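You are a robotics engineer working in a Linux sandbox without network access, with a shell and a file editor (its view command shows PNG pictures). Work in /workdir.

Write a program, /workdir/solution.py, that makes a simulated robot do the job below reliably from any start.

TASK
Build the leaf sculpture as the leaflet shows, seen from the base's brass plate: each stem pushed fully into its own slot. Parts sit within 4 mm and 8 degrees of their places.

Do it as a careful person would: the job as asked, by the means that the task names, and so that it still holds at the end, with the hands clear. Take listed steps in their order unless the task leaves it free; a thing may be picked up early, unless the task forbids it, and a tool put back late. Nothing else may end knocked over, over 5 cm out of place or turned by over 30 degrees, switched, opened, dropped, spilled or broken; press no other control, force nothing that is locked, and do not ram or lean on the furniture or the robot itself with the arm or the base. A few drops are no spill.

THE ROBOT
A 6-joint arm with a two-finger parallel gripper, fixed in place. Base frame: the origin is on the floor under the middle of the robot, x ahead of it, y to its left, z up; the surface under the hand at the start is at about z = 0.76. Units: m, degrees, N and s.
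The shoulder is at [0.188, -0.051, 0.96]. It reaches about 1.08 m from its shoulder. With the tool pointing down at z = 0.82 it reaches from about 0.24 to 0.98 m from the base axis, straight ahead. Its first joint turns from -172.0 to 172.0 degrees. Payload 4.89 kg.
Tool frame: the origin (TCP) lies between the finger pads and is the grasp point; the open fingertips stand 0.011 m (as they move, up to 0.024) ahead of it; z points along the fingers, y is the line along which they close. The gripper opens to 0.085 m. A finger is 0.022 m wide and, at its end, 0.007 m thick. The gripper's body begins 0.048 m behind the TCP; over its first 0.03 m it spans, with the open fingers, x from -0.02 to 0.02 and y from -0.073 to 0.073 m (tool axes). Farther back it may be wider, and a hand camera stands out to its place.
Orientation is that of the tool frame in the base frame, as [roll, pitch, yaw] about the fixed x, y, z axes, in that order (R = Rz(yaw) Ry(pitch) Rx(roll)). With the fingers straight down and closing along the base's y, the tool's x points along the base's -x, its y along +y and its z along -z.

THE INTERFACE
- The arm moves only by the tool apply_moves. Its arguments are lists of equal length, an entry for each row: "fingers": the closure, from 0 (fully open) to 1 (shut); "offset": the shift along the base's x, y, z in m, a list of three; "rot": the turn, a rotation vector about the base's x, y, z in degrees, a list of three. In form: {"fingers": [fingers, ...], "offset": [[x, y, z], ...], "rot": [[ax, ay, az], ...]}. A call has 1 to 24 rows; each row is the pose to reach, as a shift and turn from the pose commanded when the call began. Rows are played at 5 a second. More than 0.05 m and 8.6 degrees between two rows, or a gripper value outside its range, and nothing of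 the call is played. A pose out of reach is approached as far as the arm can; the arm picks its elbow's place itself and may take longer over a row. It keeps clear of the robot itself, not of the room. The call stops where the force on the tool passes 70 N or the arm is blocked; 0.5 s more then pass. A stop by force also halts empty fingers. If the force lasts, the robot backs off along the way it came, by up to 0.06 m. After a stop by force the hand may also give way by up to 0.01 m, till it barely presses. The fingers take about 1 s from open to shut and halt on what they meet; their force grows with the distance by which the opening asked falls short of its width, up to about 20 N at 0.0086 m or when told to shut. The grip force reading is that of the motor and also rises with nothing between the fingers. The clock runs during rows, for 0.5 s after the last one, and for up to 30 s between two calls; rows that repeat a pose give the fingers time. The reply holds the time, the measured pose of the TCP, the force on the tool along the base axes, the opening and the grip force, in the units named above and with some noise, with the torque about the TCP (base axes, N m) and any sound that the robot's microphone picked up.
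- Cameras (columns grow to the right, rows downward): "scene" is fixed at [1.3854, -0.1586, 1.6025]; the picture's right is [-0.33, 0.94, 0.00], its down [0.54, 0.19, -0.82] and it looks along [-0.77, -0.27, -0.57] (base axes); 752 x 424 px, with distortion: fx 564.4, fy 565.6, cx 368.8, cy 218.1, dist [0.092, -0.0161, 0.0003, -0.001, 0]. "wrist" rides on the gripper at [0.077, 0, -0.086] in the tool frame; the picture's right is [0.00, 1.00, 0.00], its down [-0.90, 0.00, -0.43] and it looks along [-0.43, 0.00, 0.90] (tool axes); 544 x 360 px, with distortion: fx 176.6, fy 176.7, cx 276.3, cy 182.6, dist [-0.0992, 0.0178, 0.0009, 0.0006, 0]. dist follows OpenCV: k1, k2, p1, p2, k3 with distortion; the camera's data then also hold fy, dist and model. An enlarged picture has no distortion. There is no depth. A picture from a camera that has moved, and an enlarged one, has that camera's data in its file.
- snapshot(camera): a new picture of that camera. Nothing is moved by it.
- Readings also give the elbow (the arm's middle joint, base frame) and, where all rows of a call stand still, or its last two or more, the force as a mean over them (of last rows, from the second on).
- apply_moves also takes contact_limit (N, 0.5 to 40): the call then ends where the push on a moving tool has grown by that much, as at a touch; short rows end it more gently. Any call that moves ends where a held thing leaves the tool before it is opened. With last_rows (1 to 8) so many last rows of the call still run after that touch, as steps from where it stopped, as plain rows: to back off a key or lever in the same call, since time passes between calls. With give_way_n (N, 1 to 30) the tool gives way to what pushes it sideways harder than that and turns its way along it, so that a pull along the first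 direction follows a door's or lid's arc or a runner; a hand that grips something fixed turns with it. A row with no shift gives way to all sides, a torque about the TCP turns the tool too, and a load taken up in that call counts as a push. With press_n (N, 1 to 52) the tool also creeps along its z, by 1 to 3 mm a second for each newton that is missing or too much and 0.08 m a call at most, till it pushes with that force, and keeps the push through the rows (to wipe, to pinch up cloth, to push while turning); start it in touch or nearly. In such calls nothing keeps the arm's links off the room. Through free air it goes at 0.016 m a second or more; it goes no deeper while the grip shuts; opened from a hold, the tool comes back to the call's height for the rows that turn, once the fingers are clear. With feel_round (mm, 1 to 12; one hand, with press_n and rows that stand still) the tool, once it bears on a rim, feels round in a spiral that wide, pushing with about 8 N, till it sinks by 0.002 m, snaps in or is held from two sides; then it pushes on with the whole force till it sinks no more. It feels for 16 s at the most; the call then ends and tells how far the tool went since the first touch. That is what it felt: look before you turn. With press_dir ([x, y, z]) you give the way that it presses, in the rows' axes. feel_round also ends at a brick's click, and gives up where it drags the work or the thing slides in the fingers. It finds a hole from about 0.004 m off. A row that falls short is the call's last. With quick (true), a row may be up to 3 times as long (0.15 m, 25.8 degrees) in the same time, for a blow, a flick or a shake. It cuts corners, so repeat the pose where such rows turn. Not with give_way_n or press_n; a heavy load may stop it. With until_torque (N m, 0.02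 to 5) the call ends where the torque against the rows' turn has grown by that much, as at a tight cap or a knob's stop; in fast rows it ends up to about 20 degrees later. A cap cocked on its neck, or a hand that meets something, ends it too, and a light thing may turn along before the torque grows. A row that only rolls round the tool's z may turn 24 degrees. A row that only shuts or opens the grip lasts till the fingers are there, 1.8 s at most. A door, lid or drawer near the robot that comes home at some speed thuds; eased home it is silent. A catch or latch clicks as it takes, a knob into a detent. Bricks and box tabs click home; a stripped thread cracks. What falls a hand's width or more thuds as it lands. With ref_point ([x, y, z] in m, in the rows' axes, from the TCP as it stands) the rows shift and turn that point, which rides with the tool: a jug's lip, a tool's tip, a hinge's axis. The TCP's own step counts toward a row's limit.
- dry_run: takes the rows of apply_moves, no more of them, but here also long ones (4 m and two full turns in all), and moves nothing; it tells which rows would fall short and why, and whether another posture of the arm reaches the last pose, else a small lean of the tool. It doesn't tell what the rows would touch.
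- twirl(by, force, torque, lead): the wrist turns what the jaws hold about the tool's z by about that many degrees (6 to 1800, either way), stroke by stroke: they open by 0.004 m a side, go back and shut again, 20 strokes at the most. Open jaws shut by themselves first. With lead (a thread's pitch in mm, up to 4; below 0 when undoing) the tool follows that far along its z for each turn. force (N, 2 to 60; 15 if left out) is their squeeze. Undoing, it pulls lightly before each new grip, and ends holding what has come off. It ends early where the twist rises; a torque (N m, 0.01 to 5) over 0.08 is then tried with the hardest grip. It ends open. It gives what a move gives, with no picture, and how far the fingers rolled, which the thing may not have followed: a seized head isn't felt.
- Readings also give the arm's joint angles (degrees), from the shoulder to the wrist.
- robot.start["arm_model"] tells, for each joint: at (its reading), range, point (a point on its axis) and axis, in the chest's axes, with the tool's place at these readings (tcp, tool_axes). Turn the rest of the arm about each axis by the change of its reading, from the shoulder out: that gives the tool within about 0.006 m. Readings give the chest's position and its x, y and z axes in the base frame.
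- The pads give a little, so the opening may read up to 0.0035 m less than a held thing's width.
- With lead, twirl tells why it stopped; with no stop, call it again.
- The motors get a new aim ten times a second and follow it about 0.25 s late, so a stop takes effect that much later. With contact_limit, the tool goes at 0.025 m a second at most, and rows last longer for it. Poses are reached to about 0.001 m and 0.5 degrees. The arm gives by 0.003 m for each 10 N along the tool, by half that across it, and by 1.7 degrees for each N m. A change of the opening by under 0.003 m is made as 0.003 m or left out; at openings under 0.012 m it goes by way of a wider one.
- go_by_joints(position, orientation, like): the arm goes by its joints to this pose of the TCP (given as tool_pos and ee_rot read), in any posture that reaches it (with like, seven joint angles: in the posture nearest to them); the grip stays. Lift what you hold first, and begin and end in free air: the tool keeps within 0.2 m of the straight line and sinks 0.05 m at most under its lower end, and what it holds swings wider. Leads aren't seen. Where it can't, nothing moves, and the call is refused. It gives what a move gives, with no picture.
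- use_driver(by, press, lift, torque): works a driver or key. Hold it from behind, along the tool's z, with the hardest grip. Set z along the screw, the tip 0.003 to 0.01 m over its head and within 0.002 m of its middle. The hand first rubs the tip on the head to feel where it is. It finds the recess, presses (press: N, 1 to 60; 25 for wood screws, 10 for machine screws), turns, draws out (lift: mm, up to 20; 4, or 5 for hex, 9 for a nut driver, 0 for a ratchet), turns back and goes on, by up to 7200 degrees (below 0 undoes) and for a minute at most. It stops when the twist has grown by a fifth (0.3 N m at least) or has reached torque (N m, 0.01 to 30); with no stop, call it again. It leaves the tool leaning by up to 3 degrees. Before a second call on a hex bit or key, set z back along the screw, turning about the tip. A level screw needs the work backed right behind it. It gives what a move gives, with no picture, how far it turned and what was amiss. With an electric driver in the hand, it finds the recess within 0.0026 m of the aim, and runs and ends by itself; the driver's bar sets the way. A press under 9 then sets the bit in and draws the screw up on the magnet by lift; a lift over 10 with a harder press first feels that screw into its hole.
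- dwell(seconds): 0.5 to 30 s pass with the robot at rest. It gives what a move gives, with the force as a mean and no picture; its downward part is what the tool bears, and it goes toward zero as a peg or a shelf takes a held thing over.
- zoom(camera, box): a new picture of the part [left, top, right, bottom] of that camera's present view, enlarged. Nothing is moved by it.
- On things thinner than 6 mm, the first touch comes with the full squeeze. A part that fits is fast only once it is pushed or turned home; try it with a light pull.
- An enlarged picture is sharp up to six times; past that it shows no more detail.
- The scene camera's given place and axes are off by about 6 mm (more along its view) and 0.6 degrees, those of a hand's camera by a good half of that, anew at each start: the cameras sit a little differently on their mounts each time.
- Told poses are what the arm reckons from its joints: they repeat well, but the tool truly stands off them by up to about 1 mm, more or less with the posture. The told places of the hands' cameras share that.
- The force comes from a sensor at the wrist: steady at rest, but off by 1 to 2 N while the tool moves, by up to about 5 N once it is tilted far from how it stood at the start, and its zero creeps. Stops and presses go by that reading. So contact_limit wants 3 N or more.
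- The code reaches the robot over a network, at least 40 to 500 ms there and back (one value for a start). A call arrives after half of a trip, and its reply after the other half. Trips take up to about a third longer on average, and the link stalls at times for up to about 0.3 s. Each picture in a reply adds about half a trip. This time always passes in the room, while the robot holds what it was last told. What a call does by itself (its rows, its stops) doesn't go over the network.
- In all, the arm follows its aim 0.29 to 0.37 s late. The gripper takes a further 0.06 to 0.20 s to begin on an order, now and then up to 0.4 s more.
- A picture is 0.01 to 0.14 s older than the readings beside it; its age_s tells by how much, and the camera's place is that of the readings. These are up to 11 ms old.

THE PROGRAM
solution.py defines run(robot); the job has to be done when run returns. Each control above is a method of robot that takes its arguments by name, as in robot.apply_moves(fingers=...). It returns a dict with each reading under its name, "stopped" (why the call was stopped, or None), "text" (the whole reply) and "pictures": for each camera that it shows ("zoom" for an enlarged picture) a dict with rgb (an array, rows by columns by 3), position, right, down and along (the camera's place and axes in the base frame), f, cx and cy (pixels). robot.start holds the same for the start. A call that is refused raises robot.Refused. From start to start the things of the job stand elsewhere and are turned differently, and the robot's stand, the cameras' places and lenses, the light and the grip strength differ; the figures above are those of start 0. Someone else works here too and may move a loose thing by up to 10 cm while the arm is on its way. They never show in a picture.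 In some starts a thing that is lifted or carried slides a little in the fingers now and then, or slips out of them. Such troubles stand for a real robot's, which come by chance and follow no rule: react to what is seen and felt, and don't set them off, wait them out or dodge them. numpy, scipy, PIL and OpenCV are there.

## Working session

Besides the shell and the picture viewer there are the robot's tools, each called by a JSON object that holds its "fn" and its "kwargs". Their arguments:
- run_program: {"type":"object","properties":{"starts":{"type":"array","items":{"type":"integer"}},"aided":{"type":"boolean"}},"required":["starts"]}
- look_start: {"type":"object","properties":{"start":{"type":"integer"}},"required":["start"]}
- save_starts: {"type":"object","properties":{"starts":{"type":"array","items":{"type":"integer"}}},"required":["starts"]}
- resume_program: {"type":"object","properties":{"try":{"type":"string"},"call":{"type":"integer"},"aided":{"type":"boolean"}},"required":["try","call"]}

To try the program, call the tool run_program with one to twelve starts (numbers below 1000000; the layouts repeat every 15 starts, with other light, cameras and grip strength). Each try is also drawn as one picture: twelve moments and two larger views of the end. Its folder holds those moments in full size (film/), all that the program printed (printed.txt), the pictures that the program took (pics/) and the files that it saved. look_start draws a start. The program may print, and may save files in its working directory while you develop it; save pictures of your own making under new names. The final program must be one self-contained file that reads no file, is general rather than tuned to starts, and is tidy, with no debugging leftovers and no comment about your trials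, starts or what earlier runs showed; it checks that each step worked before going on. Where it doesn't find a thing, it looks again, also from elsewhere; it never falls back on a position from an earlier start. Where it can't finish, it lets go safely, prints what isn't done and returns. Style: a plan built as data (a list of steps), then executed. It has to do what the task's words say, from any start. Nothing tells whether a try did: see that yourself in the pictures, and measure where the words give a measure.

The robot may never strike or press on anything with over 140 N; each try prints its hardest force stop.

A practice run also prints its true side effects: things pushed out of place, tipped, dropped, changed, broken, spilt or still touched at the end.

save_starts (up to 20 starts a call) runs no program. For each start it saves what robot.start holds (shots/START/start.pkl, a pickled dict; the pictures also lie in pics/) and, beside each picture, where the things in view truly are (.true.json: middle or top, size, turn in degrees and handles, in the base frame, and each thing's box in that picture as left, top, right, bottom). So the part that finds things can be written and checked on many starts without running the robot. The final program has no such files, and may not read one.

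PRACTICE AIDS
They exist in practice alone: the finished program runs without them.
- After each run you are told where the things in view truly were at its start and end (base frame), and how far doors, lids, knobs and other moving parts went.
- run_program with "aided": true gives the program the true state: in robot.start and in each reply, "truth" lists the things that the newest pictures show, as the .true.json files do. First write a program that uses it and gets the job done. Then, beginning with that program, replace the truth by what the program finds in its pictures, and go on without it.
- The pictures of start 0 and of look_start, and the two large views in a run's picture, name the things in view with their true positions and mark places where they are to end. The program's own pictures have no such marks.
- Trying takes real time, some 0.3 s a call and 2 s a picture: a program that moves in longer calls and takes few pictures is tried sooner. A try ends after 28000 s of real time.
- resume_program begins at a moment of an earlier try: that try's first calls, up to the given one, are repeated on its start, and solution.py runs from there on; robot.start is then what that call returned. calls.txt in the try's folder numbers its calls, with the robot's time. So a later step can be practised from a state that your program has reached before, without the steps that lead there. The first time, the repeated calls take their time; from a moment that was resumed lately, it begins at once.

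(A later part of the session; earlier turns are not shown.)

```bash
cd /workdir && cat src/a_basics.py src/b_hand.py src/b_view.py src/c_arm.py
```

```text
import copy
import itertools
from dataclasses import dataclass, replace
from functools import lru_cache

import cv2
import numpy as np
from scipy import ndimage
from scipy.optimize import least_squares
from scipy.spatial import ConvexHull, cKDTree
from scipy.spatial.transform import Rotation

# ---------------------------------------------------------------------------
# Geometry. A pose is a 4 x 4 matrix; lengths are in m and angles in degrees.
# ---------------------------------------------------------------------------

EX, EY, UP = np.eye(3)


def unit(v):
    v = np.asarray(v, float)
    return v / np.linalg.norm(v, axis=-1, keepdims=True)


def heading(angle):
    return np.array([np.cos(np.radians(angle)), np.sin(np.radians(angle)), 0.0])


def bearing(v):
    return np.degrees(np.arctan2(v[1], v[0]))


def turn(axis, angle):
    return Rotation.from_rotvec(unit(axis) * angle, degrees=True).as_matrix()


def axes(z, x):
    """The rotation with this z axis whose x axis is nearest to x."""
    z = unit(z)
    x = unit(x - np.dot(x, z) * z)
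    return np.column_stack([x, np.cross(z, x), z])


def pose(position=(0, 0, 0), rotation=np.eye(3)):
    t = np.eye(4)
    t[:3, :3], t[:3, 3] = rotation, position
    return t


def inverse(t):
    return pose(-t[:3, :3].T @ t[:3, 3], t[:3, :3].T)


def apply(t, points):
    return np.asarray(points, float) @ t[:3, :3].T + t[:3, 3]


def shifted(t, shift):
    return pose(t[:3, 3] + shift, t[:3, :3])


def nudge(six):
    """The small motion with this shift and rotation vector (in radians)."""
    return pose(six[:3], cv2.Rodrigues(np.asarray(six[3:], float))[0])


def turn_between(a, b):
    return Rotation.from_matrix(b[:3, :3] @ a[:3, :3].T).as_rotvec(degrees=True)


def box(x, y, z):
    return np.array(list(itertools.product(x, y, z)), float)


# ---------------------------------------------------------------------------
# The hand, as convex parts in the tool frame
# ---------------------------------------------------------------------------

PAD_HALF_WIDTH = 0.011


def fingertip(opening):
    """How far the fingertips stand ahead of the TCP."""
    return -0.0325 + np.sqrt(0.057 ** 2 - (opening / 2 - 0.006) ** 2)


def finger_parts(opening):
    """Pad, finger and linkage on the +y side."""
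    h, t, share = opening / 2, fingertip(opening), opening / 0.085
    knuckle_y, knuckle_z = 0.064 + 0.006 * share, -0.064 - 0.022 * share
    ankle = [(h, t - 0.037), (h + 0.015, t - 0.037), (h + 0.035, t - 0.046)]
    links = [(h, t - 0.055), (h + 0.038, t - 0.052), (knuckle_y, knuckle_z),
             (knuckle_y, knuckle_z - 0.01), (0.04, -0.1), (0.004, -0.1)]
    return [box((-0.011, 0.011), (h, h + 0.007), (t - 0.038, t)),
            box((-0.009, 0.009), (h, h + 0.0145), (t - 0.045, t - 0.006)),
            np.array([(x, y, z) for x in (-0.0135, 0.0135) for y, z in ankle + links[:2]]),
            np.array([(x, y, z) for x in (-0.0195, 0.0195) for y, z in links])]


def body_parts():
    """Palm, housing, cable box, camera and the camera's strut."""
    rim = [0.042 * heading(a)[:2] for a in range(0, 360, 45)]
    lens = box(*[(-0.015, 0.015)] * 3) @ turn(EY, -25.5).T + [0.082, 0, -0.0985]
    return [box((-0.02, 0.02), (-0.03, 0.03), (-0.1, -0.048)),
            np.array([(x, y, z) for x, y in rim for z in (-0.2, -0.1)]),
            box((-0.054, -0.028), (-0.018, 0.018), (-0.124, -0.084)),
            lens,
            np.vstack([box((0.03,), (-0.007, 0.007), (-0.128, -0.112)),
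                       box((0.075,), (-0.007, 0.007), (-0.112, -0.096))])]


class Solid:
    """Convex parts, for the distance of points from them."""

    def __init__(self, parts):
        faces = [np.unique(ConvexHull(part).equations.round(6), axis=0) for part in parts]
        self.corners = np.vstack(parts)
        self.faces = np.vstack(faces).astype(np.float32)
        self.firsts = np.cumsum([0] + [len(f) for f in faces[:-1]])

    def distance(self, points):
        """At most the true distance; below zero inside."""
        over = self.faces[:, :3] @ np.asarray(points, np.float32).T + self.faces[:, 3:]
        return np.min([part.max(0) for part in np.split(over, self.firsts[1:])], axis=0)


@lru_cache(maxsize=None)
def hand_solids(opening):
    """The fingers on the +y side, and the rest of the hand."""
    parts = finger_parts(opening)
    return Solid(parts[:2]), Solid(parts[2:] + body_parts())


# ---------------------------------------------------------------------------
# Pictures
# ---------------------------------------------------------------------------

def told_pose(picture):
    columns = np.column_stack([picture[k] for k in ("right", "down", "along")])
    return pose(picture["position"], Rotation.from_matrix(columns).as_matrix())


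class Camera:
    """One of the robot's cameras, with the error of its told pose."""

    OVERLAP = 0.93

    def __init__(self, name, picture):
        self.name, self.first = name, picture
        self.size = np.array(picture["rgb"].shape[1::-1], float)
        self.error = np.eye(4)
        self.table_colour = None

    def windows(self, told, points, zoom):
        """The boxes that cover these points when enlarged, for zoom calls."""
        local = apply(inverse(told @ self.error), points).reshape(-1, 3)
        flat = np.clip(local[:, :2] / np.maximum(local[:, 2:], 1e-3), -1.6, 1.6)
        r2 = (flat ** 2).sum(1, keepdims=True)
        k1, k2 = self.first["dist"][:2]
        pixels = [self.first["cx"], self.first["cy"]] + self.first["f"] * flat * (1 + k1 * r2 + k2 * r2 * r2)
        pixels = np.clip(pixels, 0, self.size)
        low, high, tile = pixels.min(0), pixels.max(0), self.size / zoom
        counts = np.ceil((high - low) / (tile * self.OVERLAP) - 0.15).clip(1)
        boxes = []
        for index in itertools.product(*map(np.arange, counts)):
            middle = (low + high) / 2 + (index - (counts - 1) / 2) * tile * self.OVERLAP
            if len(pixels) < 20 or np.all(abs(pixels - middle) < tile / 2, axis=1).mean() > 0.03:
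                boxes.append(self.window(middle, zoom))
        return boxes

    def window(self, middle, zoom):
        half = self.size / zoom / 2
        middle = np.clip(middle, half, self.size - half)
        return [round(float(k), 2) for k in (*(middle - half), *(middle + half))]


class View:
    """Enlarged pictures from one place, joined into one that is free of distortion."""

    def __init__(self, camera, pictures):
        self.camera, self.told, self.shades = camera, told_pose(pictures[-1]), None
        self.f = float(np.median([p["f"] for p in pictures]))
        ends = np.array([(np.array([(0, 0), p["rgb"].shape[1::-1]]) - [p["cx"], p["cy"]]) * self.f / p["f"]
                         for p in pictures])
        self.centre = -ends[:, 0].min(0)
        self.size = tuple(int(round(k)) for k in ends[:, 1].max(0) + self.centre)
        self.rgb = np.zeros((*self.size[::-1], 3), np.uint8)
        self.clear = np.zeros(self.size[::-1], np.uint8)
        for p, (corner, _) in zip(pictures, ends):
            warp = np.column_stack([np.eye(2) * self.f / p["f"], corner + self.centre])
            tile = cv2.warpAffine(p["rgb"], warp, self.size, flags=cv2.INTER_CUBIC, borderMode=cv2.BORDER_REPLICATE)
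            filled = cv2.warpAffine(np.ones(p["rgb"].shape[:2], np.uint8), warp, self.size, flags=cv2.INTER_NEAREST)
            shared = (filled & self.clear) > 0
            if shared.sum() > 500:
                gain = np.median((self.rgb[shared] + 1.0) / (tile[shared] + 1.0))
                tile = cv2.convertScaleAbs(tile, alpha=gain)
            np.copyto(self.rgb, tile, where=(self.clear == 0)[..., None])
            self.clear |= filled

    def cover(self, parts, margin=0.0):
        """1 where these convex parts, grown by the margin, stand in the picture."""
        mask = np.zeros_like(self.clear)
        for part in parts:
            pixels, depth = self.project(part)
            if depth.min() > 0.005:
                outline = cv2.convexHull(np.clip(pixels, -2e4, 2e4).round().astype(np.int32))
                cv2.fillConvexPoly(mask, outline, 1)
                cv2.polylines(mask, [outline], True, 1, int(min(2 * margin * self.f / depth.mean(), 200)) + 1)
        return mask

    def hide(self, parts, margin):
        self.clear &= 1 - self.cover(parts, margin)

    @property
    def pose(self):
        return self.told @ self.camera.error

    @property
    def lens(self):
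        return np.array([[self.f, 0, self.centre[0]], [0, self.f, self.centre[1]], [0, 0, 1]])

    def project(self, points):
        """Pixels and depths of points."""
        local = apply(inverse(self.pose), points)
        depth = np.maximum(local[..., 2], 1e-3)
        return self.centre + self.f * local[..., :2] / depth[..., None], depth

    def shows(self, pixels):
        u, v = np.round(np.moveaxis(pixels, -1, 0)).astype(int)
        inside = (u >= 0) & (v >= 0) & (u < self.size[0]) & (v < self.size[1])
        return inside & (self.clear[v * inside, u * inside] > 0)

    def on_plane(self, image, chart, z):
        """An image of this view as it falls on the level plane at z."""
        world = inverse(self.pose)
        corner = apply(world, [*chart.corner, z])
        warp = self.lens @ np.column_stack([world[:3, :2] * chart.step, corner])
        return cv2.warpPerspective(image, warp, chart.size,
                                   flags=cv2.INTER_LINEAR | cv2.WARP_INVERSE_MAP)


class Chart:
    """A grid of square cells over the base frame's x and y that takes in some points."""

    def __init__(self, points, margin, step):
        points = np.atleast_2d(points)[:, :2]
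        self.corner, self.step = points.min(0) - margin, step
        self.size = tuple(int(k / step) + 1 for k in np.ptp(points, axis=0) + 2 * margin)

    def cells(self, points):
        return (np.asarray(points)[..., :2] - self.corner) / self.step

    def places(self, cells):
        return self.corner + np.asarray(cells) * self.step


def sample(image, pixels):
    """The image's values between its pixels."""
    flat = np.asarray(pixels, np.float32).reshape(-1, 2)
    padded = np.resize(flat, (-(-len(flat) // 1024), 1024, 2))
    values = cv2.remap(image, padded, None, cv2.INTER_LINEAR, borderMode=cv2.BORDER_REPLICATE)
    return values.reshape(-1, *image.shape[2:])[:len(flat)].reshape(*pixels.shape[:-1], *image.shape[2:])


# ---------------------------------------------------------------------------
# The arm
# ---------------------------------------------------------------------------

class Kinematics:
    """Closed-form joints of the six-joint arm, elbow up and wrist not flipped."""

    def __init__(self, start):
        model = start["arm_model"]
        real = [k for k, axis in enumerate(model["axis"]) if np.any(axis)]
        point = np.array(model["point"])[real]
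        across, last = np.array(model["axis"])[[real[1], real[5]]]
        self.limits = np.array(model["range"])[real]
        self.origin = np.array(start["chest position"]) + point[0]

        def flat(v):
            return np.linalg.norm(v - across * (v @ across))

        self.upper, self.fore = flat(point[2] - point[1]), flat(point[3] - point[2])
        self.side = (point[4] - point[0]) @ across
        self.reach = (np.array(model["tcp"]) - point[4]) @ last
        self.link = np.linalg.norm(np.array(model["tcp"]) - self.reach * last - point[4])

    def solve(self, tool):
        """The joints for a pose of the tool, or None where it is out of reach."""
        x, z = tool[:3, 0], tool[:3, 2]
        centre = tool[:3, 3] - self.reach * z - self.origin
        radius = np.hypot(centre[0], centre[1])
        if radius < self.side + 0.03:
            return None
        swing = bearing(centre) - np.degrees(np.arcsin(self.side / radius))
        out, across = heading(swing), heading(swing + 90)
        link = unit(np.cross(z, across))
        wrist = centre - self.link * link
        r, h = wrist @ out, wrist[2]
        cosine = (r * r + h * h - self.upper ** 2 - self.fore ** 2) / (2 * self.upper * self.fore)
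        if abs(cosine) > 1:
            return None
        elbow = np.arccos(cosine)
        lift = np.arctan2(r, h) - np.arctan2(self.fore * np.sin(elbow), self.upper + self.fore * cosine)
        pitch = np.arctan2(-link[2], link @ out)
        yaw = np.arccos(np.clip(z @ across, -1, 1))
        roll = np.arctan2(np.cross(-link, x) @ z, -link @ x)
        return np.array([swing, *np.degrees([lift, elbow, lift + elbow - pitch, yaw, roll])])

    def joints(self, tool):
        """As solve, but only for a posture that is well within the arm's range."""
        q = self.solve(tool)
        if q is None or np.any(q < self.limits[:, 0] + 4) or np.any(q > self.limits[:, 1] - 4):
            return None
        return q if 14 < q[2] < 150 and 20 < q[4] < 160 and 0 < q[3] < 225 else None

    def nearby(self, tool, yaws=(0,), partner=np.eye(4)):
        """This pose, or one that is a little nearer, farther or turned, that is in reach with its partner."""
        out = unit((tool[:3, 3] - self.origin) * [1, 1, 0])
        for shift, sign, yaw in itertools.product(np.arange(0, 0.3, 0.015), (-1, 1), yaws):
            trial = pose(tool[:3, 3] + sign * shift * out, turn(UP, yaw) @ tool[:3, :3])
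            a, b = self.joints(trial), self.joints(trial @ partner)
            if a is not None and b is not None and abs(a - b).max() < 40:
                return trial
        return None

    def chain(self, q):
        """The places of shoulder, elbow and wrist joints, and the tool's pose."""
        out, across = heading(q[0]), heading(q[0] + 90)

        def leaning(angle):
            return out * np.sin(np.radians(angle)) + UP * np.cos(np.radians(angle))

        elbow = self.origin + self.upper * leaning(q[1])
        wrist = elbow + self.fore * leaning(q[1] + q[2])
        link = leaning(q[1] + q[2] - q[3] + 90)
        centre = wrist + self.side * across + self.link * link
        z = turn(-link, q[4] - 90) @ np.cross(across, link)
        places = np.array([self.origin + self.side * across, elbow + self.side * across, elbow,
                           wrist, wrist + self.side * across, centre])
        return places, pose(centre + self.reach * z, axes(z, turn(z, q[5]) @ -link))


class Blocked(Exception):
    """A step went otherwise than planned."""


class Arm:
    ROW_SHIFT, ROW_TURN, ROWS, FULL_OPENING = 0.045, 8.0, 24, 0.085

    def __init__(self, robot):
        self.robot, self.reading = robot, robot.start
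        self.kinematics = Kinematics(robot.start)
        self.closure = 0.0

    @property
    def pose(self):
        rotation = Rotation.from_euler("xyz", self.reading["ee_rot"], degrees=True)
        return pose(self.reading["tool_pos"], rotation.as_matrix())

    @property
    def opening(self):
        return self.reading["grip_width"]

    @property
    def force(self):
        return np.array(self.reading["ft_force"])

    def parts(self):
        """Convex solids round the hand and the links, as they stand."""
        fingers = [part * [1, side, 1] for part in finger_parts(max(self.opening, 0)) for side in (1, -1)]
        places, cube = self.kinematics.chain(self.kinematics.solve(self.pose))[0], box(*[(-0.055, 0.055)] * 3)
        links = [np.vstack([a + cube, b + cube]) for a, b in zip(places, places[1:])]
        return [apply(self.pose, part) for part in fingers + body_parts()], links

    def set_opening(self, opening):
        """Choose the opening that the next rows will ask for."""
        self.closure = float(np.clip(1 - opening / self.FULL_OPENING, 0, 1))

    def rows_between(self, a, b, pace=1.0):
        """Poses from a to b: in a straight line, turning as the joints would."""
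        qa, qb = self.kinematics.solve(a), self.kinematics.solve(b)
        whole = turn_between(a, b)
        by_joints = qa is not None and qb is not None and max(np.linalg.norm(whole), abs(qa[5] - qb[5])) > 25
        shift = b[:3, 3] - a[:3, 3]
        angle = max(np.linalg.norm(whole), abs(qa[5] - qb[5] - qa[0] + qb[0]) if by_joints else 0)
        count = int(max(np.linalg.norm(shift) / self.ROW_SHIFT, angle / self.ROW_TURN) / pace) + 1
        for _ in range(6):
            rows = []
            for t in np.arange(1, count) / count:
                if by_joints:
                    rotation = self.kinematics.chain(qa + (qb - qa) * t)[1][:3, :3]
                else:
                    rotation = Rotation.from_rotvec(whole * t, degrees=True).as_matrix() @ a[:3, :3]
                rows.append(pose(a[:3, 3] + shift * t, rotation))
            rows.append(b)
            widest = max(np.linalg.norm(turn_between(p, q)) for p, q in zip([a] + rows, rows))
            if widest <= self.ROW_TURN * pace:
                return rows
            count += 1 + int(count * min(widest / (self.ROW_TURN * pace) - 1, 0.5))
        raise Blocked("no smooth way between two poses")

    def play(self, rows, **options):
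        """Go through these poses; tells why the arm stopped short, or None."""
        origin = self.pose
        for first in range(0, len(rows), self.ROWS):
            part = rows[first:first + self.ROWS]
            self.reading = self.robot.apply_moves(
                fingers=[self.closure] * len(part),
                offset=[(row[:3, 3] - origin[:3, 3]).tolist() for row in part],
                rot=[turn_between(origin, row).tolist() for row in part], **options)
            if self.reading["stopped"]:
                return self.reading["stopped"]
            origin = part[-1]
        return None

    def through(self, stations, pace=1.0):
        """Go through free air by way of these poses and come to rest."""
        rows = []
        for a, b in zip([self.pose] + stations, stations):
            rows += self.rows_between(a, b, pace)
        stop = self.play(rows + rows[-1:])
        if stop:
            raise Blocked(stop)

    def grip(self, opening):
        self.set_opening(opening)
        self.play([self.pose] * 3)
```

```bash
cd /workdir && cat src/d_fit.py src/e_boards.py src/f_stems.py
```

```text
# ---------------------------------------------------------------------------
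# Fitting the outlines of known things to the edges in pictures
# ---------------------------------------------------------------------------

class Edges:
    """Points of a thing's outline, each with the edge found beside it in one view."""

    STEPS = np.linspace(-1.25, 1.25, 31)

    def __init__(self, thing, view, reach):
        self.thing, self.view = thing, view
        points, normals, marks = thing.outline(view)
        pixels, depth = view.project(apply(thing.pose, points))
        span = np.maximum(reach * view.f / depth, 2.5)
        lines = pixels[:, None] + (span[:, None] * self.STEPS)[..., None] * normals[:, None]
        seen = view.shows(lines[:, ::5]).all(1)
        self.points, self.normals, self.scale = points[seen], normals[seen], depth[seen] / view.f
        self.marks, self.found, self.weight = marks[seen], pixels[seen], np.zeros(seen.sum())
        if seen.any():
            strength, trust = thing.contrast(view, lines[seen], marks[seen])
            strength = ndimage.gaussian_filter1d(strength, 1.0, axis=1)
            between = (self.STEPS[1:] + self.STEPS[:-1]) / 2
            rows, peak = np.arange(len(strength)), (strength * trust * np.exp(-0.4 * between ** 2)).argmax(1)
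            near = np.clip(peak[:, None] + np.arange(-3, 4), 0, len(between) - 1)
            mass = np.maximum(strength[rows[:, None], near] - 0.4 * strength[rows, peak, None], 0) + 1e-9
            offset = (mass * between[near]).sum(1) / mass.sum(1)
            self.found = self.found + (offset * span[seen])[:, None] * self.normals
            self.weight = trust[rows, peak] * (abs(offset) < 1.05)

    def misses(self):
        """How far each point lies from its edge, in m."""
        pixels = self.view.project(apply(self.thing.pose, self.points))[0]
        return ((pixels - self.found) * self.normals).sum(1) * self.scale

    def hits(self, within):
        return self.weight * (abs(self.misses()) < within + 0.5 * self.scale)


def settle(pairs, place, spread, reaches):
    """Find the x for place(x) that lays the things' outlines on their edges.

    pairs are (thing, view); x is held near zero to about spread; the edges are sought within each
    of the reaches in turn.
    """
    spread = np.asarray(spread, float)
    x = np.zeros(len(spread))
    for reach in reaches:
        place(x)
        edges = [Edges(thing, view, reach) for thing, view in pairs]

        def misses(y):
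            place(y)
            return np.concatenate([e.misses() for e in edges])

        miss = misses(x)
        slope = np.column_stack([(misses(x + 1e-5 * e) - miss) / 1e-5 for e in np.eye(len(x))])
        pixel = np.concatenate([e.scale for e in edges])
        weight = np.concatenate([e.weight for e in edges]) / (0.0004 ** 2 + pixel ** 2 + (reach / 4) ** 2)
        step = np.zeros(len(x))
        for share in (1.0, 0.5, 0.33, 0.25, 0.25):
            w = weight / (1 + ((miss + slope @ step) / (share * reach + pixel / 2)) ** 2) ** 2
            step = -np.linalg.solve(slope.T @ (w[:, None] * slope) + np.diag(spread ** -2.0),
                                    slope.T @ (w * miss) + x / spread ** 2)
        x = x + step
    place(x)
    return x


def ramp(value, low, high):
    return np.clip((value - low) / (high - low), 0, 1)


# ---------------------------------------------------------------------------
# The sculpture's base and the packing block
# ---------------------------------------------------------------------------

TABLE = 0.76


def rectangle(half, spacing):
    """Points along a level rectangle, clear of its corners, and the way round at each."""
    corners = np.array([(1, -1, 0), (1, 1, 0), (-1, 1, 0), (-1, -1, 0), (1, -1, 0)]) * [*half, 0]
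    points, ways = [], []
    for a, b in zip(corners, corners[1:]):
        shares = np.linspace(0.2, 0.8, 3) if spacing is None else \
            np.linspace(0.04, 0.96, int(np.linalg.norm(b - a) / spacing))
        points += [a + (b - a) * t for t in shares]
        ways += [unit(b - a)] * len(shares)
    return np.array(points), np.array(ways)


class Board:
    """A flat box with holes. Its frame is in the middle of its top, x along the holes' long sides."""

    def __init__(self, size, holes, hole_size, pale):
        self.size, self.pose = np.array(size), None
        self.holes = np.array([(x, y, 0) for x, y in holes])
        self.top = TABLE + size[2]
        rim, ways = rectangle(np.array(hole_size) / 2, None)
        self.points = (self.holes[:, None] + rim).reshape(-1, 3)
        self.ways = np.tile(ways, (len(self.holes), 1))
        self.which = np.repeat(np.arange(len(self.holes)), len(rim))
        if pale:
            rim, ways = rectangle(self.size[:2] / 2, 0.015)
            self.points, self.ways = np.vstack([self.points, rim]), np.vstack([self.ways, -ways])
            self.which = np.append(self.which, [-1] * len(rim))
        self.filled = set()

    def corners(self, margin=0.0):
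        x, y, z = self.size
        return apply(self.pose, box((-x / 2 - margin, x / 2 + margin), (-y / 2 - margin, y / 2 + margin), (-z, 0)))

    def hides(self, eye, points):
        """Which of these points lie behind it, seen from the eye."""
        eye, points = apply(inverse(self.pose), eye), apply(inverse(self.pose), points)
        low, high = self.size * [-0.5, -0.5, -1], self.size * [0.5, 0.5, 0]
        ends = (np.array([low, high])[:, None] - eye) / (points - eye + 1e-12)
        return ends.min(0).max(1) < np.minimum(ends.max(0).min(1), 1)

    def outline(self, view):
        """Points of the rims, the pictured way from dark to light at each, and their holes' numbers."""
        open_ = ~np.isin(self.which, list(self.filled))
        points = self.points[open_]
        a, b = (view.project(apply(self.pose, p))[0] for p in (points, points + 0.001 * self.ways[open_]))
        return points, unit((b - a)[:, ::-1] * [-1, 1] + 1e-9), self.which[open_]

    @staticmethod
    def contrast(view, lines, which):
        light = sample(view.rgb, lines).astype(np.float32) @ np.float32([0.2, 0.4, 0.4]) + 15
        rise = ndimage.uniform_filter1d(np.diff(np.log(light), axis=1), 9, axis=1, mode="constant") * 9
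        return np.diff(light, axis=1), ramp(rise, 0.05, np.where(which < 0, 0.2, 0.4)[:, None])

    def match(self, spots, tolerance=0.004):
        """The pose that lays most holes on these spots, and about how many."""
        best = (0, None)
        if len(spots) < 2:
            return best
        tree, seen, holes = cKDTree(spots), spots @ [1, 1j], self.holes[:, :2] @ [1, 1j]
        gaps = seen[None] - seen[:, None]
        for one, other in itertools.combinations(holes, 2):
            a, b = np.nonzero(abs(abs(gaps) - abs(other - one)) < tolerance)
            if len(a) and 0.06 < abs(other - one) < 0.135:
                spin = np.exp(1j * np.angle(gaps[a, b] / (other - one)))
                middle = (seen[a] + seen[b]) / 2 - spin * (one + other) / 2
                laid = middle[:, None] + spin[:, None] * holes
                misses = tree.query(np.stack([laid.real, laid.imag], -1))[0]
                scores = np.exp(-(misses / (1.5 * tolerance)) ** 2).sum(1)
                k = scores.argmax()
                if scores[k] > best[0]:
                    best = scores[k], pose([middle[k].real, middle[k].imag, self.top],
                                           turn(UP, np.degrees(np.angle(spin[k]))))
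        return best


def sculpture_base():
    """Its -y side, along the row of five slots, bears the plate; slot 0 is the leftmost from there."""
    slots = [((k - 4) * 0.04, 0.012 if k % 2 else -0.012) for k in range(9)]
    return Board((0.38, 0.07, 0.032), slots, (0.0126, 0.0076), pale=True)


def packing_block():
    return Board((0.2, 0.2, 0.024), itertools.product((-0.065, 0, 0.065), repeat=2), (0.0136, 0.0086), pale=False)


def dark_spots(views, chart, z):
    """Where these views show small dark spots, taken to lie at the height z."""
    spots = [np.zeros((0, 2))]
    patch = np.ones((int(0.018 / chart.step) | 1,) * 2)
    circle = np.array([heading(a)[:2] for a in range(0, 360, 20)]) * 0.0135 / chart.step
    for view in views:
        light = view.on_plane(np.log(view.rgb[..., :2].mean(2, dtype=np.float32) + 12), chart, z)
        seen = cv2.erode(view.on_plane(view.clear * 255, chart, z), patch) > 250
        dark = cv2.GaussianBlur(cv2.morphologyEx(light, cv2.MORPH_BLACKHAT, patch), (0, 0), 0.002 / chart.step)
        cells = np.argwhere((dark == cv2.dilate(dark, patch)) & (dark > 0.2) & seen)[:, ::-1]
        if len(cells):
            ring = sample(light, cells[:, None] + circle)
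            middle = sample(cv2.GaussianBlur(light, (0, 0), 0.0015 / chart.step), cells)
            alone = (ring.min(1) - middle > 0.15) & (np.ptp(ring, axis=1) < 0.8 * (np.median(ring, 1) - middle))
            spots.append(chart.places(cells[alone]))
    return np.vstack(spots)


def slid(t, three):
    """A level pose, shifted in x and y and turned about its middle (in radians)."""
    return pose(t[:3, 3] + [*three[:2], 0], turn(UP, np.degrees(three[2])) @ t[:3, :3])


def agreement(thing, views, within):
    """How many points of its outline lie on edges in these views, and how many could be seen."""
    edges = [Edges(thing, view, 3 * within) for view in views]
    return sum(e.hits(within).sum() for e in edges), sum(len(e.weight) for e in edges)


def sighted_holes(boards, view, within):
    """The numbers of the boards' holes that the view shows, and their pixels; it may be off by within."""
    holes = np.vstack([apply(board.pose, board.holes) for board in boards])
    z = holes[:, 2].mean()
    spots = dark_spots([view], Chart(holes, within + 0.02, 0.0012), z)
    eye = view.pose[:3, 3]
    expected = (eye + (holes - eye) * (eye[2] - z) / (eye[2] - holes[:, 2:]))[:, :2]
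    shifts = (spots[:, None] - expected).reshape(-1, 2)
    shifts = shifts[np.linalg.norm(shifts, axis=1) < within]
    if not len(shifts):
        return np.zeros(0, int), np.zeros((0, 2))
    misses, nearest = cKDTree(spots).query(expected + shifts[:, None])
    k = np.exp(-(misses / 0.008) ** 2).sum(1).argmax()
    paired = np.flatnonzero(misses[k] < 0.012)
    return paired, view.project(np.insert(spots[nearest[k, paired]], 2, z, axis=1))[0]


def calibrate(camera, boards, views, within, free):
    """Correct a camera's told pose from its views of the boards; with free, their poses too."""
    spread = np.array([0.01] * 3 + [0.02] * 3 + [0.01, 0.01, 0.05] * len(boards) * free)
    sightings = [sighted_holes(boards, view, within) for view in views]

    def placer():
        error, poses = camera.error, [board.pose for board in boards]

        def place(x):
            camera.error = error @ nudge(x[:6])
            for k, board in enumerate(boards if free else ()):
                board.pose = slid(poses[k], x[6 + 3 * k:])
        return place

    def misses(x, place):
        place(x)
        holes = np.vstack([apply(board.pose, board.holes) for board in boards])
        return np.concatenate([x / spread] + [(view.project(holes[which])[0] - pixels).ravel()
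                                              for view, (which, pixels) in zip(views, sightings)])

    place = placer()
    place(least_squares(misses, 0 * spread, x_scale=spread, loss="soft_l1", args=(place,)).x)
    for block in boards[1:] if free else ():
        square_up(block, views)
    settle(list(itertools.product(boards, views)), placer(), spread, (0.003, 0.002, 0.0015, 0.001, 0.001))


def square_up(block, views):
    """The block's pattern repeats each quarter turn, but its holes are oblong."""
    trials = []
    for block.pose in (block.pose, slid(block.pose, (0, 0, np.pi / 2))):
        trials.append((agreement(block, views, 0.0008)[0], block.pose))
    block.pose = max(trials, key=lambda trial: trial[0])[1]


# ---------------------------------------------------------------------------
# Stems. A stem's frame is at the tip of its tenon: z runs up to the leaf, x across the leaf.
# ---------------------------------------------------------------------------

LENGTHS = {"short": 0.099, "medium": 0.144, "tall": 0.189}
COLOURS = ("gold", "green", "black")
TENON, COLLAR_TOP, SHANK_RADIUS, LEAF = 0.016, 0.020, 0.003, 0.056
LEAF_PROFILE = np.array([(0, 5), (5, 10.5), (10, 14.3), (16, 17), (23, 18), (30, 17), (38, 14), (46, 9.3),
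                         (52, 5), (56, 2)]) / 1000


@lru_cache(maxsize=None)
def stem_parts(length):
    """Tenon, collar, shank and leaf, each as the corners of a convex solid."""
    ring = [SHANK_RADIUS * heading(a)[:2] for a in np.arange(0, 360, 22.5)]
    return (np.vstack([box((-0.005, 0.005), (-0.0025, 0.0025), (0,)),
                       box((-0.006, 0.006), (-0.0035, 0.0035), (0.001, TENON))]),
            box((-0.009, 0.009), (-0.0065, 0.0065), (TENON, COLLAR_TOP)),
            np.array([(x, y, z) for x, y in ring for z in (COLLAR_TOP, length - LEAF + 0.002)]),
            np.vstack([box((-half, half), (-0.002, 0.002), (length - LEAF + z,)) for z, half in LEAF_PROFILE]))


def shades(view, boards):
    """How much each pixel looks like each colour, like gold that may be glaring, and like bare wood (0 to 255)."""
    if view.shades is None:
        r, g, b = np.moveaxis(np.log((view.rgb + np.float32(8)) / (view.camera.table_colour + 8)), -1, 0)
        base, block = (view.cover([board.corners()], 0.001) for board in boards)
        green = ramp(g - r, 0.3, 0.55)
        warm = ramp(g, -1.5, -1.0) * (1 - ramp(g - r, 0.22, 0.35))
        gold = ramp(g - b + 0.15 * np.minimum(g, 0.4), 0.27, 0.42) * warm
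        black = ramp(2.5 * (b - g) - g, 0.55, 0.9) * (1 - green)
        bright = ramp(view.rgb[..., 1] + np.float32(0), 200, 235) * ramp(g, 0.15, 0.3)
        yellow = ramp(g - b + 0.3 * np.minimum(g, 0), 0.08, 0.2) * warm
        glare = np.where(block, bright * ramp(b - g, 0.1, 0.2), np.maximum(yellow, bright * (1 - base)))
        shiny = np.maximum(gold, 0.7 * glare)
        wood = (1 - ramp(b - g, 0.08, 0.15)) * (1 - ramp(g - r, 0.2, 0.3)) * ramp(g, -1.6, -1.2) * (1 - gold)
        bare = np.where(base | block, 1 - np.max([gold, green, black], 0), wood)
        view.shades = {name: (255 * share).astype(np.uint8) for name, share in
                       dict(gold=gold, green=green, black=black, shiny=shiny, bare=bare).items()}
    return view.shades


class Stem:
    def __init__(self, size, colour, boards, at=None):
        self.size, self.colour, self.boards, self.pose = size, colour, boards, at
        self.length, self.name = LENGTHS[size], f"{size} {colour} stem"

    def outline(self, view):
        """Points of its silhouette, the pictured way outward at each, and the parts' numbers."""
        hulls = []
        for part in stem_parts(self.length):
            pixels, depth = view.project(apply(self.pose, part))
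            order = cv2.convexHull(pixels.astype(np.float32), returnPoints=False)[:, 0]
            order = np.append(order, order[0])
            sides = np.diff(pixels[order], axis=0)
            hulls.append((part[order], pixels[order], unit(sides[:, ::-1] * [1, -1] + 1e-9)))
        pixels_per_mm = 0.001 * view.f / depth.mean()
        found = []
        for k, (corners, pixels, normals) in enumerate(hulls):
            walked = np.append(0, np.linalg.norm(np.diff(pixels, axis=0), axis=1).cumsum())
            count = int(np.clip(walked[-1] / pixels_per_mm / (1.5, 1.5, 3.5, 3.0)[k], 4, 80))
            at = np.interp((np.arange(count) + 0.5) / count * walked[-1], walked, np.arange(len(walked)))
            side, share = at.astype(int), (at % 1)[:, None]
            spots = pixels[side] * (1 - share) + pixels[side + 1] * share + 1.2 * pixels_per_mm * normals[side]
            bare = np.all([(spots @ n.T - (p[:-1] * n).sum(1)).max(1) > 0.3 * pixels_per_mm for _, p, n in hulls], 0)
            points = corners[side] * (1 - share) + corners[side + 1] * share
            found.append((points[bare], normals[side][bare], np.full(bare.sum(), k)))
        points, normals, parts = (np.concatenate(column) for column in zip(*found))
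        seen = ~np.any([board.hides(view.pose[:3, 3], apply(self.pose, points)) for board in self.boards], axis=0)
        return points[seen], normals[seen], parts[seen]

    def contrast(self, view, lines, parts):
        """How sharply the colour changes along lines that lead out of it, and where that is its edge."""
        looks = shades(view, self.boards)
        own = sample(looks[self.colour], lines) / np.float32(255)
        lit = sample(looks["shiny"], lines) / np.float32(255) if self.colour == "gold" else own
        within = ndimage.uniform_filter1d(lit, 5, axis=1, origin=2)[:, :-1]
        beyond = ndimage.uniform_filter1d(0.7 * own + 0.3 * lit, 5, axis=1, origin=-2)[:, 1:]
        change = np.diff(np.sqrt(sample(view.rgb, lines) + np.float32(30)), axis=1)
        step = np.linalg.norm(ndimage.uniform_filter1d(change, 7, axis=1), axis=2) * 7
        change = np.linalg.norm(ndimage.gaussian_filter1d(change, 0.7, axis=1), axis=2)
        return change, ramp(within - beyond, 0.15, 0.55) * ramp(step, 0.5, 1.5)

    def support(self, views):
        """How well these views bear out its foot, shank and leaf, each from 0 to 1."""
        hits, counts = np.zeros(3), np.zeros(3)
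        for view in views:
            edges = Edges(self, view, 0.002)
            part = np.maximum(edges.marks - 1, 0)
            hits += np.bincount(part, edges.hits(0.0006), 3)
            counts += np.bincount(part, minlength=3)
        return hits / (counts + 5)

    def fit(self, views, reaches, spread=(0.01, 0.01, 0.01, 0.2, 0.2, 0.5)):
        """Bring its pose into line with these views; spread is along and about its own axes."""
        middle = pose(UP * self.length / 2)
        first = self.pose @ middle

        def place(x):
            self.pose = first @ nudge(x) @ inverse(middle)

        settle([(self, view) for view in views], place, spread, reaches)


def seat(board, hole):
    """The pose of a stem that is pushed home in this hole."""
    return board.pose @ pose(board.holes[hole] - TENON * UP)


def layers(views, images, boards, chart, heights):
    """For each height, the sum of the views' images there, leaving out what the boards hide."""
    for z in heights:
        total = np.zeros((*chart.size[::-1], images[0].shape[2]), np.uint16)
        for view, image in zip(views, images):
            plane, eye = view.on_plane(image, chart, z), view.pose[:3, 3]
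            for board in (b for b in boards if b.top > z):
                top = board.corners()[1::2]
                shadow = chart.cells(np.vstack([top, eye + (top - eye) * (eye[2] - z) / (eye[2] - board.top)]))
                cv2.fillConvexPoly(plane, cv2.convexHull(shadow.round().astype(np.int32)), (0, 0, 0, 0))
            total += plane
        yield total


@lru_cache(maxsize=None)
def probes(length):
    """Points in and just outside a stem, and weights that add up to 1 inside and -1 outside."""
    base, around = length - LEAF, [heading(a) for a in range(0, 360, 90)]
    blade = [(side * half, 0, base + z) for z, half in LEAF_PROFILE[[2, 4, 6]] for side in (-1, 1)]
    groups = [
        (0.3, [(x, 0, z) for x in (-0.003, 0.003) for z in (0.003, 0.011)] + [(-0.007, 0, 0.018), (0.007, 0, 0.018)]),
        (0.3, [UP * z for z in np.linspace(0.024, base, 7)]),
        (0.4, [p - np.sign(p[0]) * 0.004 * EX for p in np.array(blade)] + [UP * (length - z) for z in (0.005, 0.03)]),
        (-0.15, [UP * -0.005, UP * -0.009]),
        (-0.15, [0.011 * way + 0.007 * UP for way in around]),
        (-0.35, [0.009 * way + UP * z for way in around for z in np.linspace(0.027, base - 0.004, 3)]),
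        (-0.35, [p + np.sign(p[0]) * 0.005 * EX for p in np.array(blade)] + [UP * (length + 0.006)])]
    return (np.vstack([points for _, points in groups]).astype(np.float32),
            np.concatenate([[weight / len(points)] * len(points) for weight, points in groups]).astype(np.float32))


class ColourVolume:
    """For each small cube over the table, how well the views agree that it has a stem's colour."""

    STEP, HEIGHT = 0.002, 0.22

    def __init__(self, views, boards, area):
        self.chart = Chart(area, 0.0, self.STEP)
        self.origin = np.float32([*self.chart.corner, TABLE - self.STEP / 2])
        images = []
        for view in views:
            looks = shades(view, boards)
            against = 90 + 0.65 * np.minimum(looks["bare"], 255 - looks["shiny"])
            images.append(np.dstack([looks["shiny"], looks["green"], looks["black"], against.astype(np.uint8)])
                          * view.clear[..., None])
        heights = self.origin[2] + np.arange(1, self.HEIGHT / self.STEP) * self.STEP
        self.cubes = np.zeros((3, len(heights) + 2, *self.chart.size[::-1]), np.uint8)
        for k, total in enumerate(layers(views, images, boards, self.chart, heights), 1):
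            total = total[1:-1, 1:-1].astype(np.float32)
            share = total[..., :3] / (0.65 * total[..., :3] + total[..., 3:] + 200)
            self.cubes[:, k, 1:-1, 1:-1] = np.moveaxis(255 * ramp(share, 0.25, 0.8), 2, 0)
        self.random = np.random.default_rng(0)

    def values(self, colour, points):
        cubes = self.cubes[COLOURS.index(colour)]
        x, y, z = np.moveaxis(((points - self.origin) / self.STEP + 0.5).astype(np.int32), -1, 0)
        return cubes.ravel()[np.ravel_multi_index((z, y, x), cubes.shape, mode="clip")] / np.float32(255)

    def seeds(self, colour):
        """Points of this colour, chiefly on thin things."""
        cubes = np.argwhere(self.cubes[COLOURS.index(colour)] > 110)
        cubes = cubes[self.random.permutation(len(cubes))[:150000]]
        points = self.origin + cubes[:, ::-1].astype(np.float32) * self.STEP
        ring = np.float32([0.01 * heading(a) for a in range(0, 360, 45)])
        thin = self.values(colour, points) - self.values(colour, points[:, None] + ring).mean(1)
        return points[self.random.random(len(points)) < ramp(thin, 0.1, 0.7) ** 2][:3000]

    def scores(self, stem, guesses):
        """A guess holds the places of the tenon's tip and the leaf's tip and the way across the leaf."""
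        points, weights = probes(stem.length)
        z = unit(guesses[:, 1] - guesses[:, 0])
        y = unit(np.cross(z, guesses[:, 2]))
        frames = np.stack([np.cross(y, z), y, z], 1)
        feet = guesses[:, :2].mean(1) - z * stem.length / 2
        return self.values(stem.colour, feet[:, None] + points @ frames) @ weights, feet, frames

    def candidates(self, stem, seeds, count):
        """The likeliest poses of a stem."""
        random = self.random
        pairs = cKDTree(seeds).query_pairs(stem.length, output_type="ndarray")
        pairs = pairs[np.linalg.norm(seeds[pairs[:, 0]] - seeds[pairs[:, 1]], axis=1) > 0.3 * stem.length]
        if not len(pairs):
            return []
        a, b = seeds[random.permuted(pairs[random.integers(len(pairs), size=60000)], axis=1).T]
        way = unit(b - a)
        foot = a - way * (random.random((len(a), 1)) ** 2 * (stem.length - np.linalg.norm(b - a, axis=1)[:, None]))
        across = np.cross(way, UP) + random.normal(size=way.shape) * random.choice([0.05, 1], (len(a), 1))
        guesses = np.stack([foot, foot + way * stem.length, unit(across)], 1).astype(np.float32)
        scores = self.scores(stem, guesses)[0]
        for keep, apart, reaches in ((150, 0.008, (4, 4, 3, 3, 2)), (25, 0.012, (4, 3, 2, 2, 1, 1)), (count, 0.02, ())):
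            order, kept = np.argsort(-scores)[:3000], []
            while len(order) and len(kept) < keep:
                kept.append(order[0])
                order = order[abs(guesses[order, :2] - guesses[order[0], :2]).max((1, 2)) > apart]
            guesses, scores = guesses[kept], scores[kept]
            for reach in reaches:
                noise = random.normal(size=(len(kept), 40, 3, 3)) * random.random((len(kept), 40, 3, 1))
                tries = (guesses[:, None] + noise * [[0.001], [0.001], [0.2]] * reach).astype(np.float32)
                tries[:, 0] = guesses
                tries[:, :, 2] = unit(tries[:, :, 2])
                trial = self.scores(stem, tries.reshape(-1, 3, 3))[0].reshape(len(kept), -1)
                guesses, scores = tries[np.arange(len(kept)), trial.argmax(1)], trial.max(1)
        return self.likely(stem, guesses, 0.15)

    def standing(self, stem):
        """The poses in the boards' holes that it may have."""
        seats = [seat(board, k) for board in stem.boards for k in range(len(board.holes))]
        guesses = [(at[:3, 3], at[:3, 3] + stem.length * UP + sway, at[:3, 0]) for at in seats
                   for sway in 0.06 * stem.length * box((-1, 0, 1), (-1, 0, 1), (0,))]
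        guesses = np.array(guesses).reshape(len(seats), 9, 3, 3)
        best = self.scores(stem, guesses.reshape(-1, 3, 3))[0].reshape(-1, 9).argmax(1)
        return self.likely(stem, guesses[np.arange(len(seats)), best], 0.25)

    def likely(self, stem, guesses, least):
        scores, feet, frames = self.scores(stem, guesses)
        return [pose(foot, frame.T) for score, foot, frame in zip(scores, feet, frames) if score > least]


def find_stems(stems, views, area):
    """Give each of these stems its pose within the area, or None."""
    volume = ColourVolume(views, stems[0].boards, area)
    for colour in COLOURS:
        group, choices = [stem for stem in stems if stem.colour == colour], []
        seeds = volume.seeds(colour)
        for stem in group:
            choices.append([(0.33, None)])
            for stem.pose in volume.standing(stem) + volume.candidates(stem, seeds, 5):
                near = [view for view in views if view.shows(view.project(stem.pose[:3, 3])[0])]
                if near:
                    stem.fit(near, (0.004, 0.003, 0.002, 0.0015))
                    support = stem.support(near)
                    choices[-1].append((0.7 * support.mean() + 0.3 * support.min(), stem.pose))

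        def distinct(choice):
            ends = [apply(at, [UP * 0.01, UP * (stem.length - 0.03)])
                    for stem, (_, at) in zip(group, choice) if at is not None]
            return all(np.linalg.norm(a - b, axis=1).min() > 0.008 for a, b in itertools.combinations(ends, 2))

        best = max(filter(distinct, itertools.product(*choices)), key=lambda choice: sum(c[0] for c in choice))
        for stem, (stem.quality, stem.pose) in zip(group, best):
            stem.choices = choices[group.index(stem)]
```

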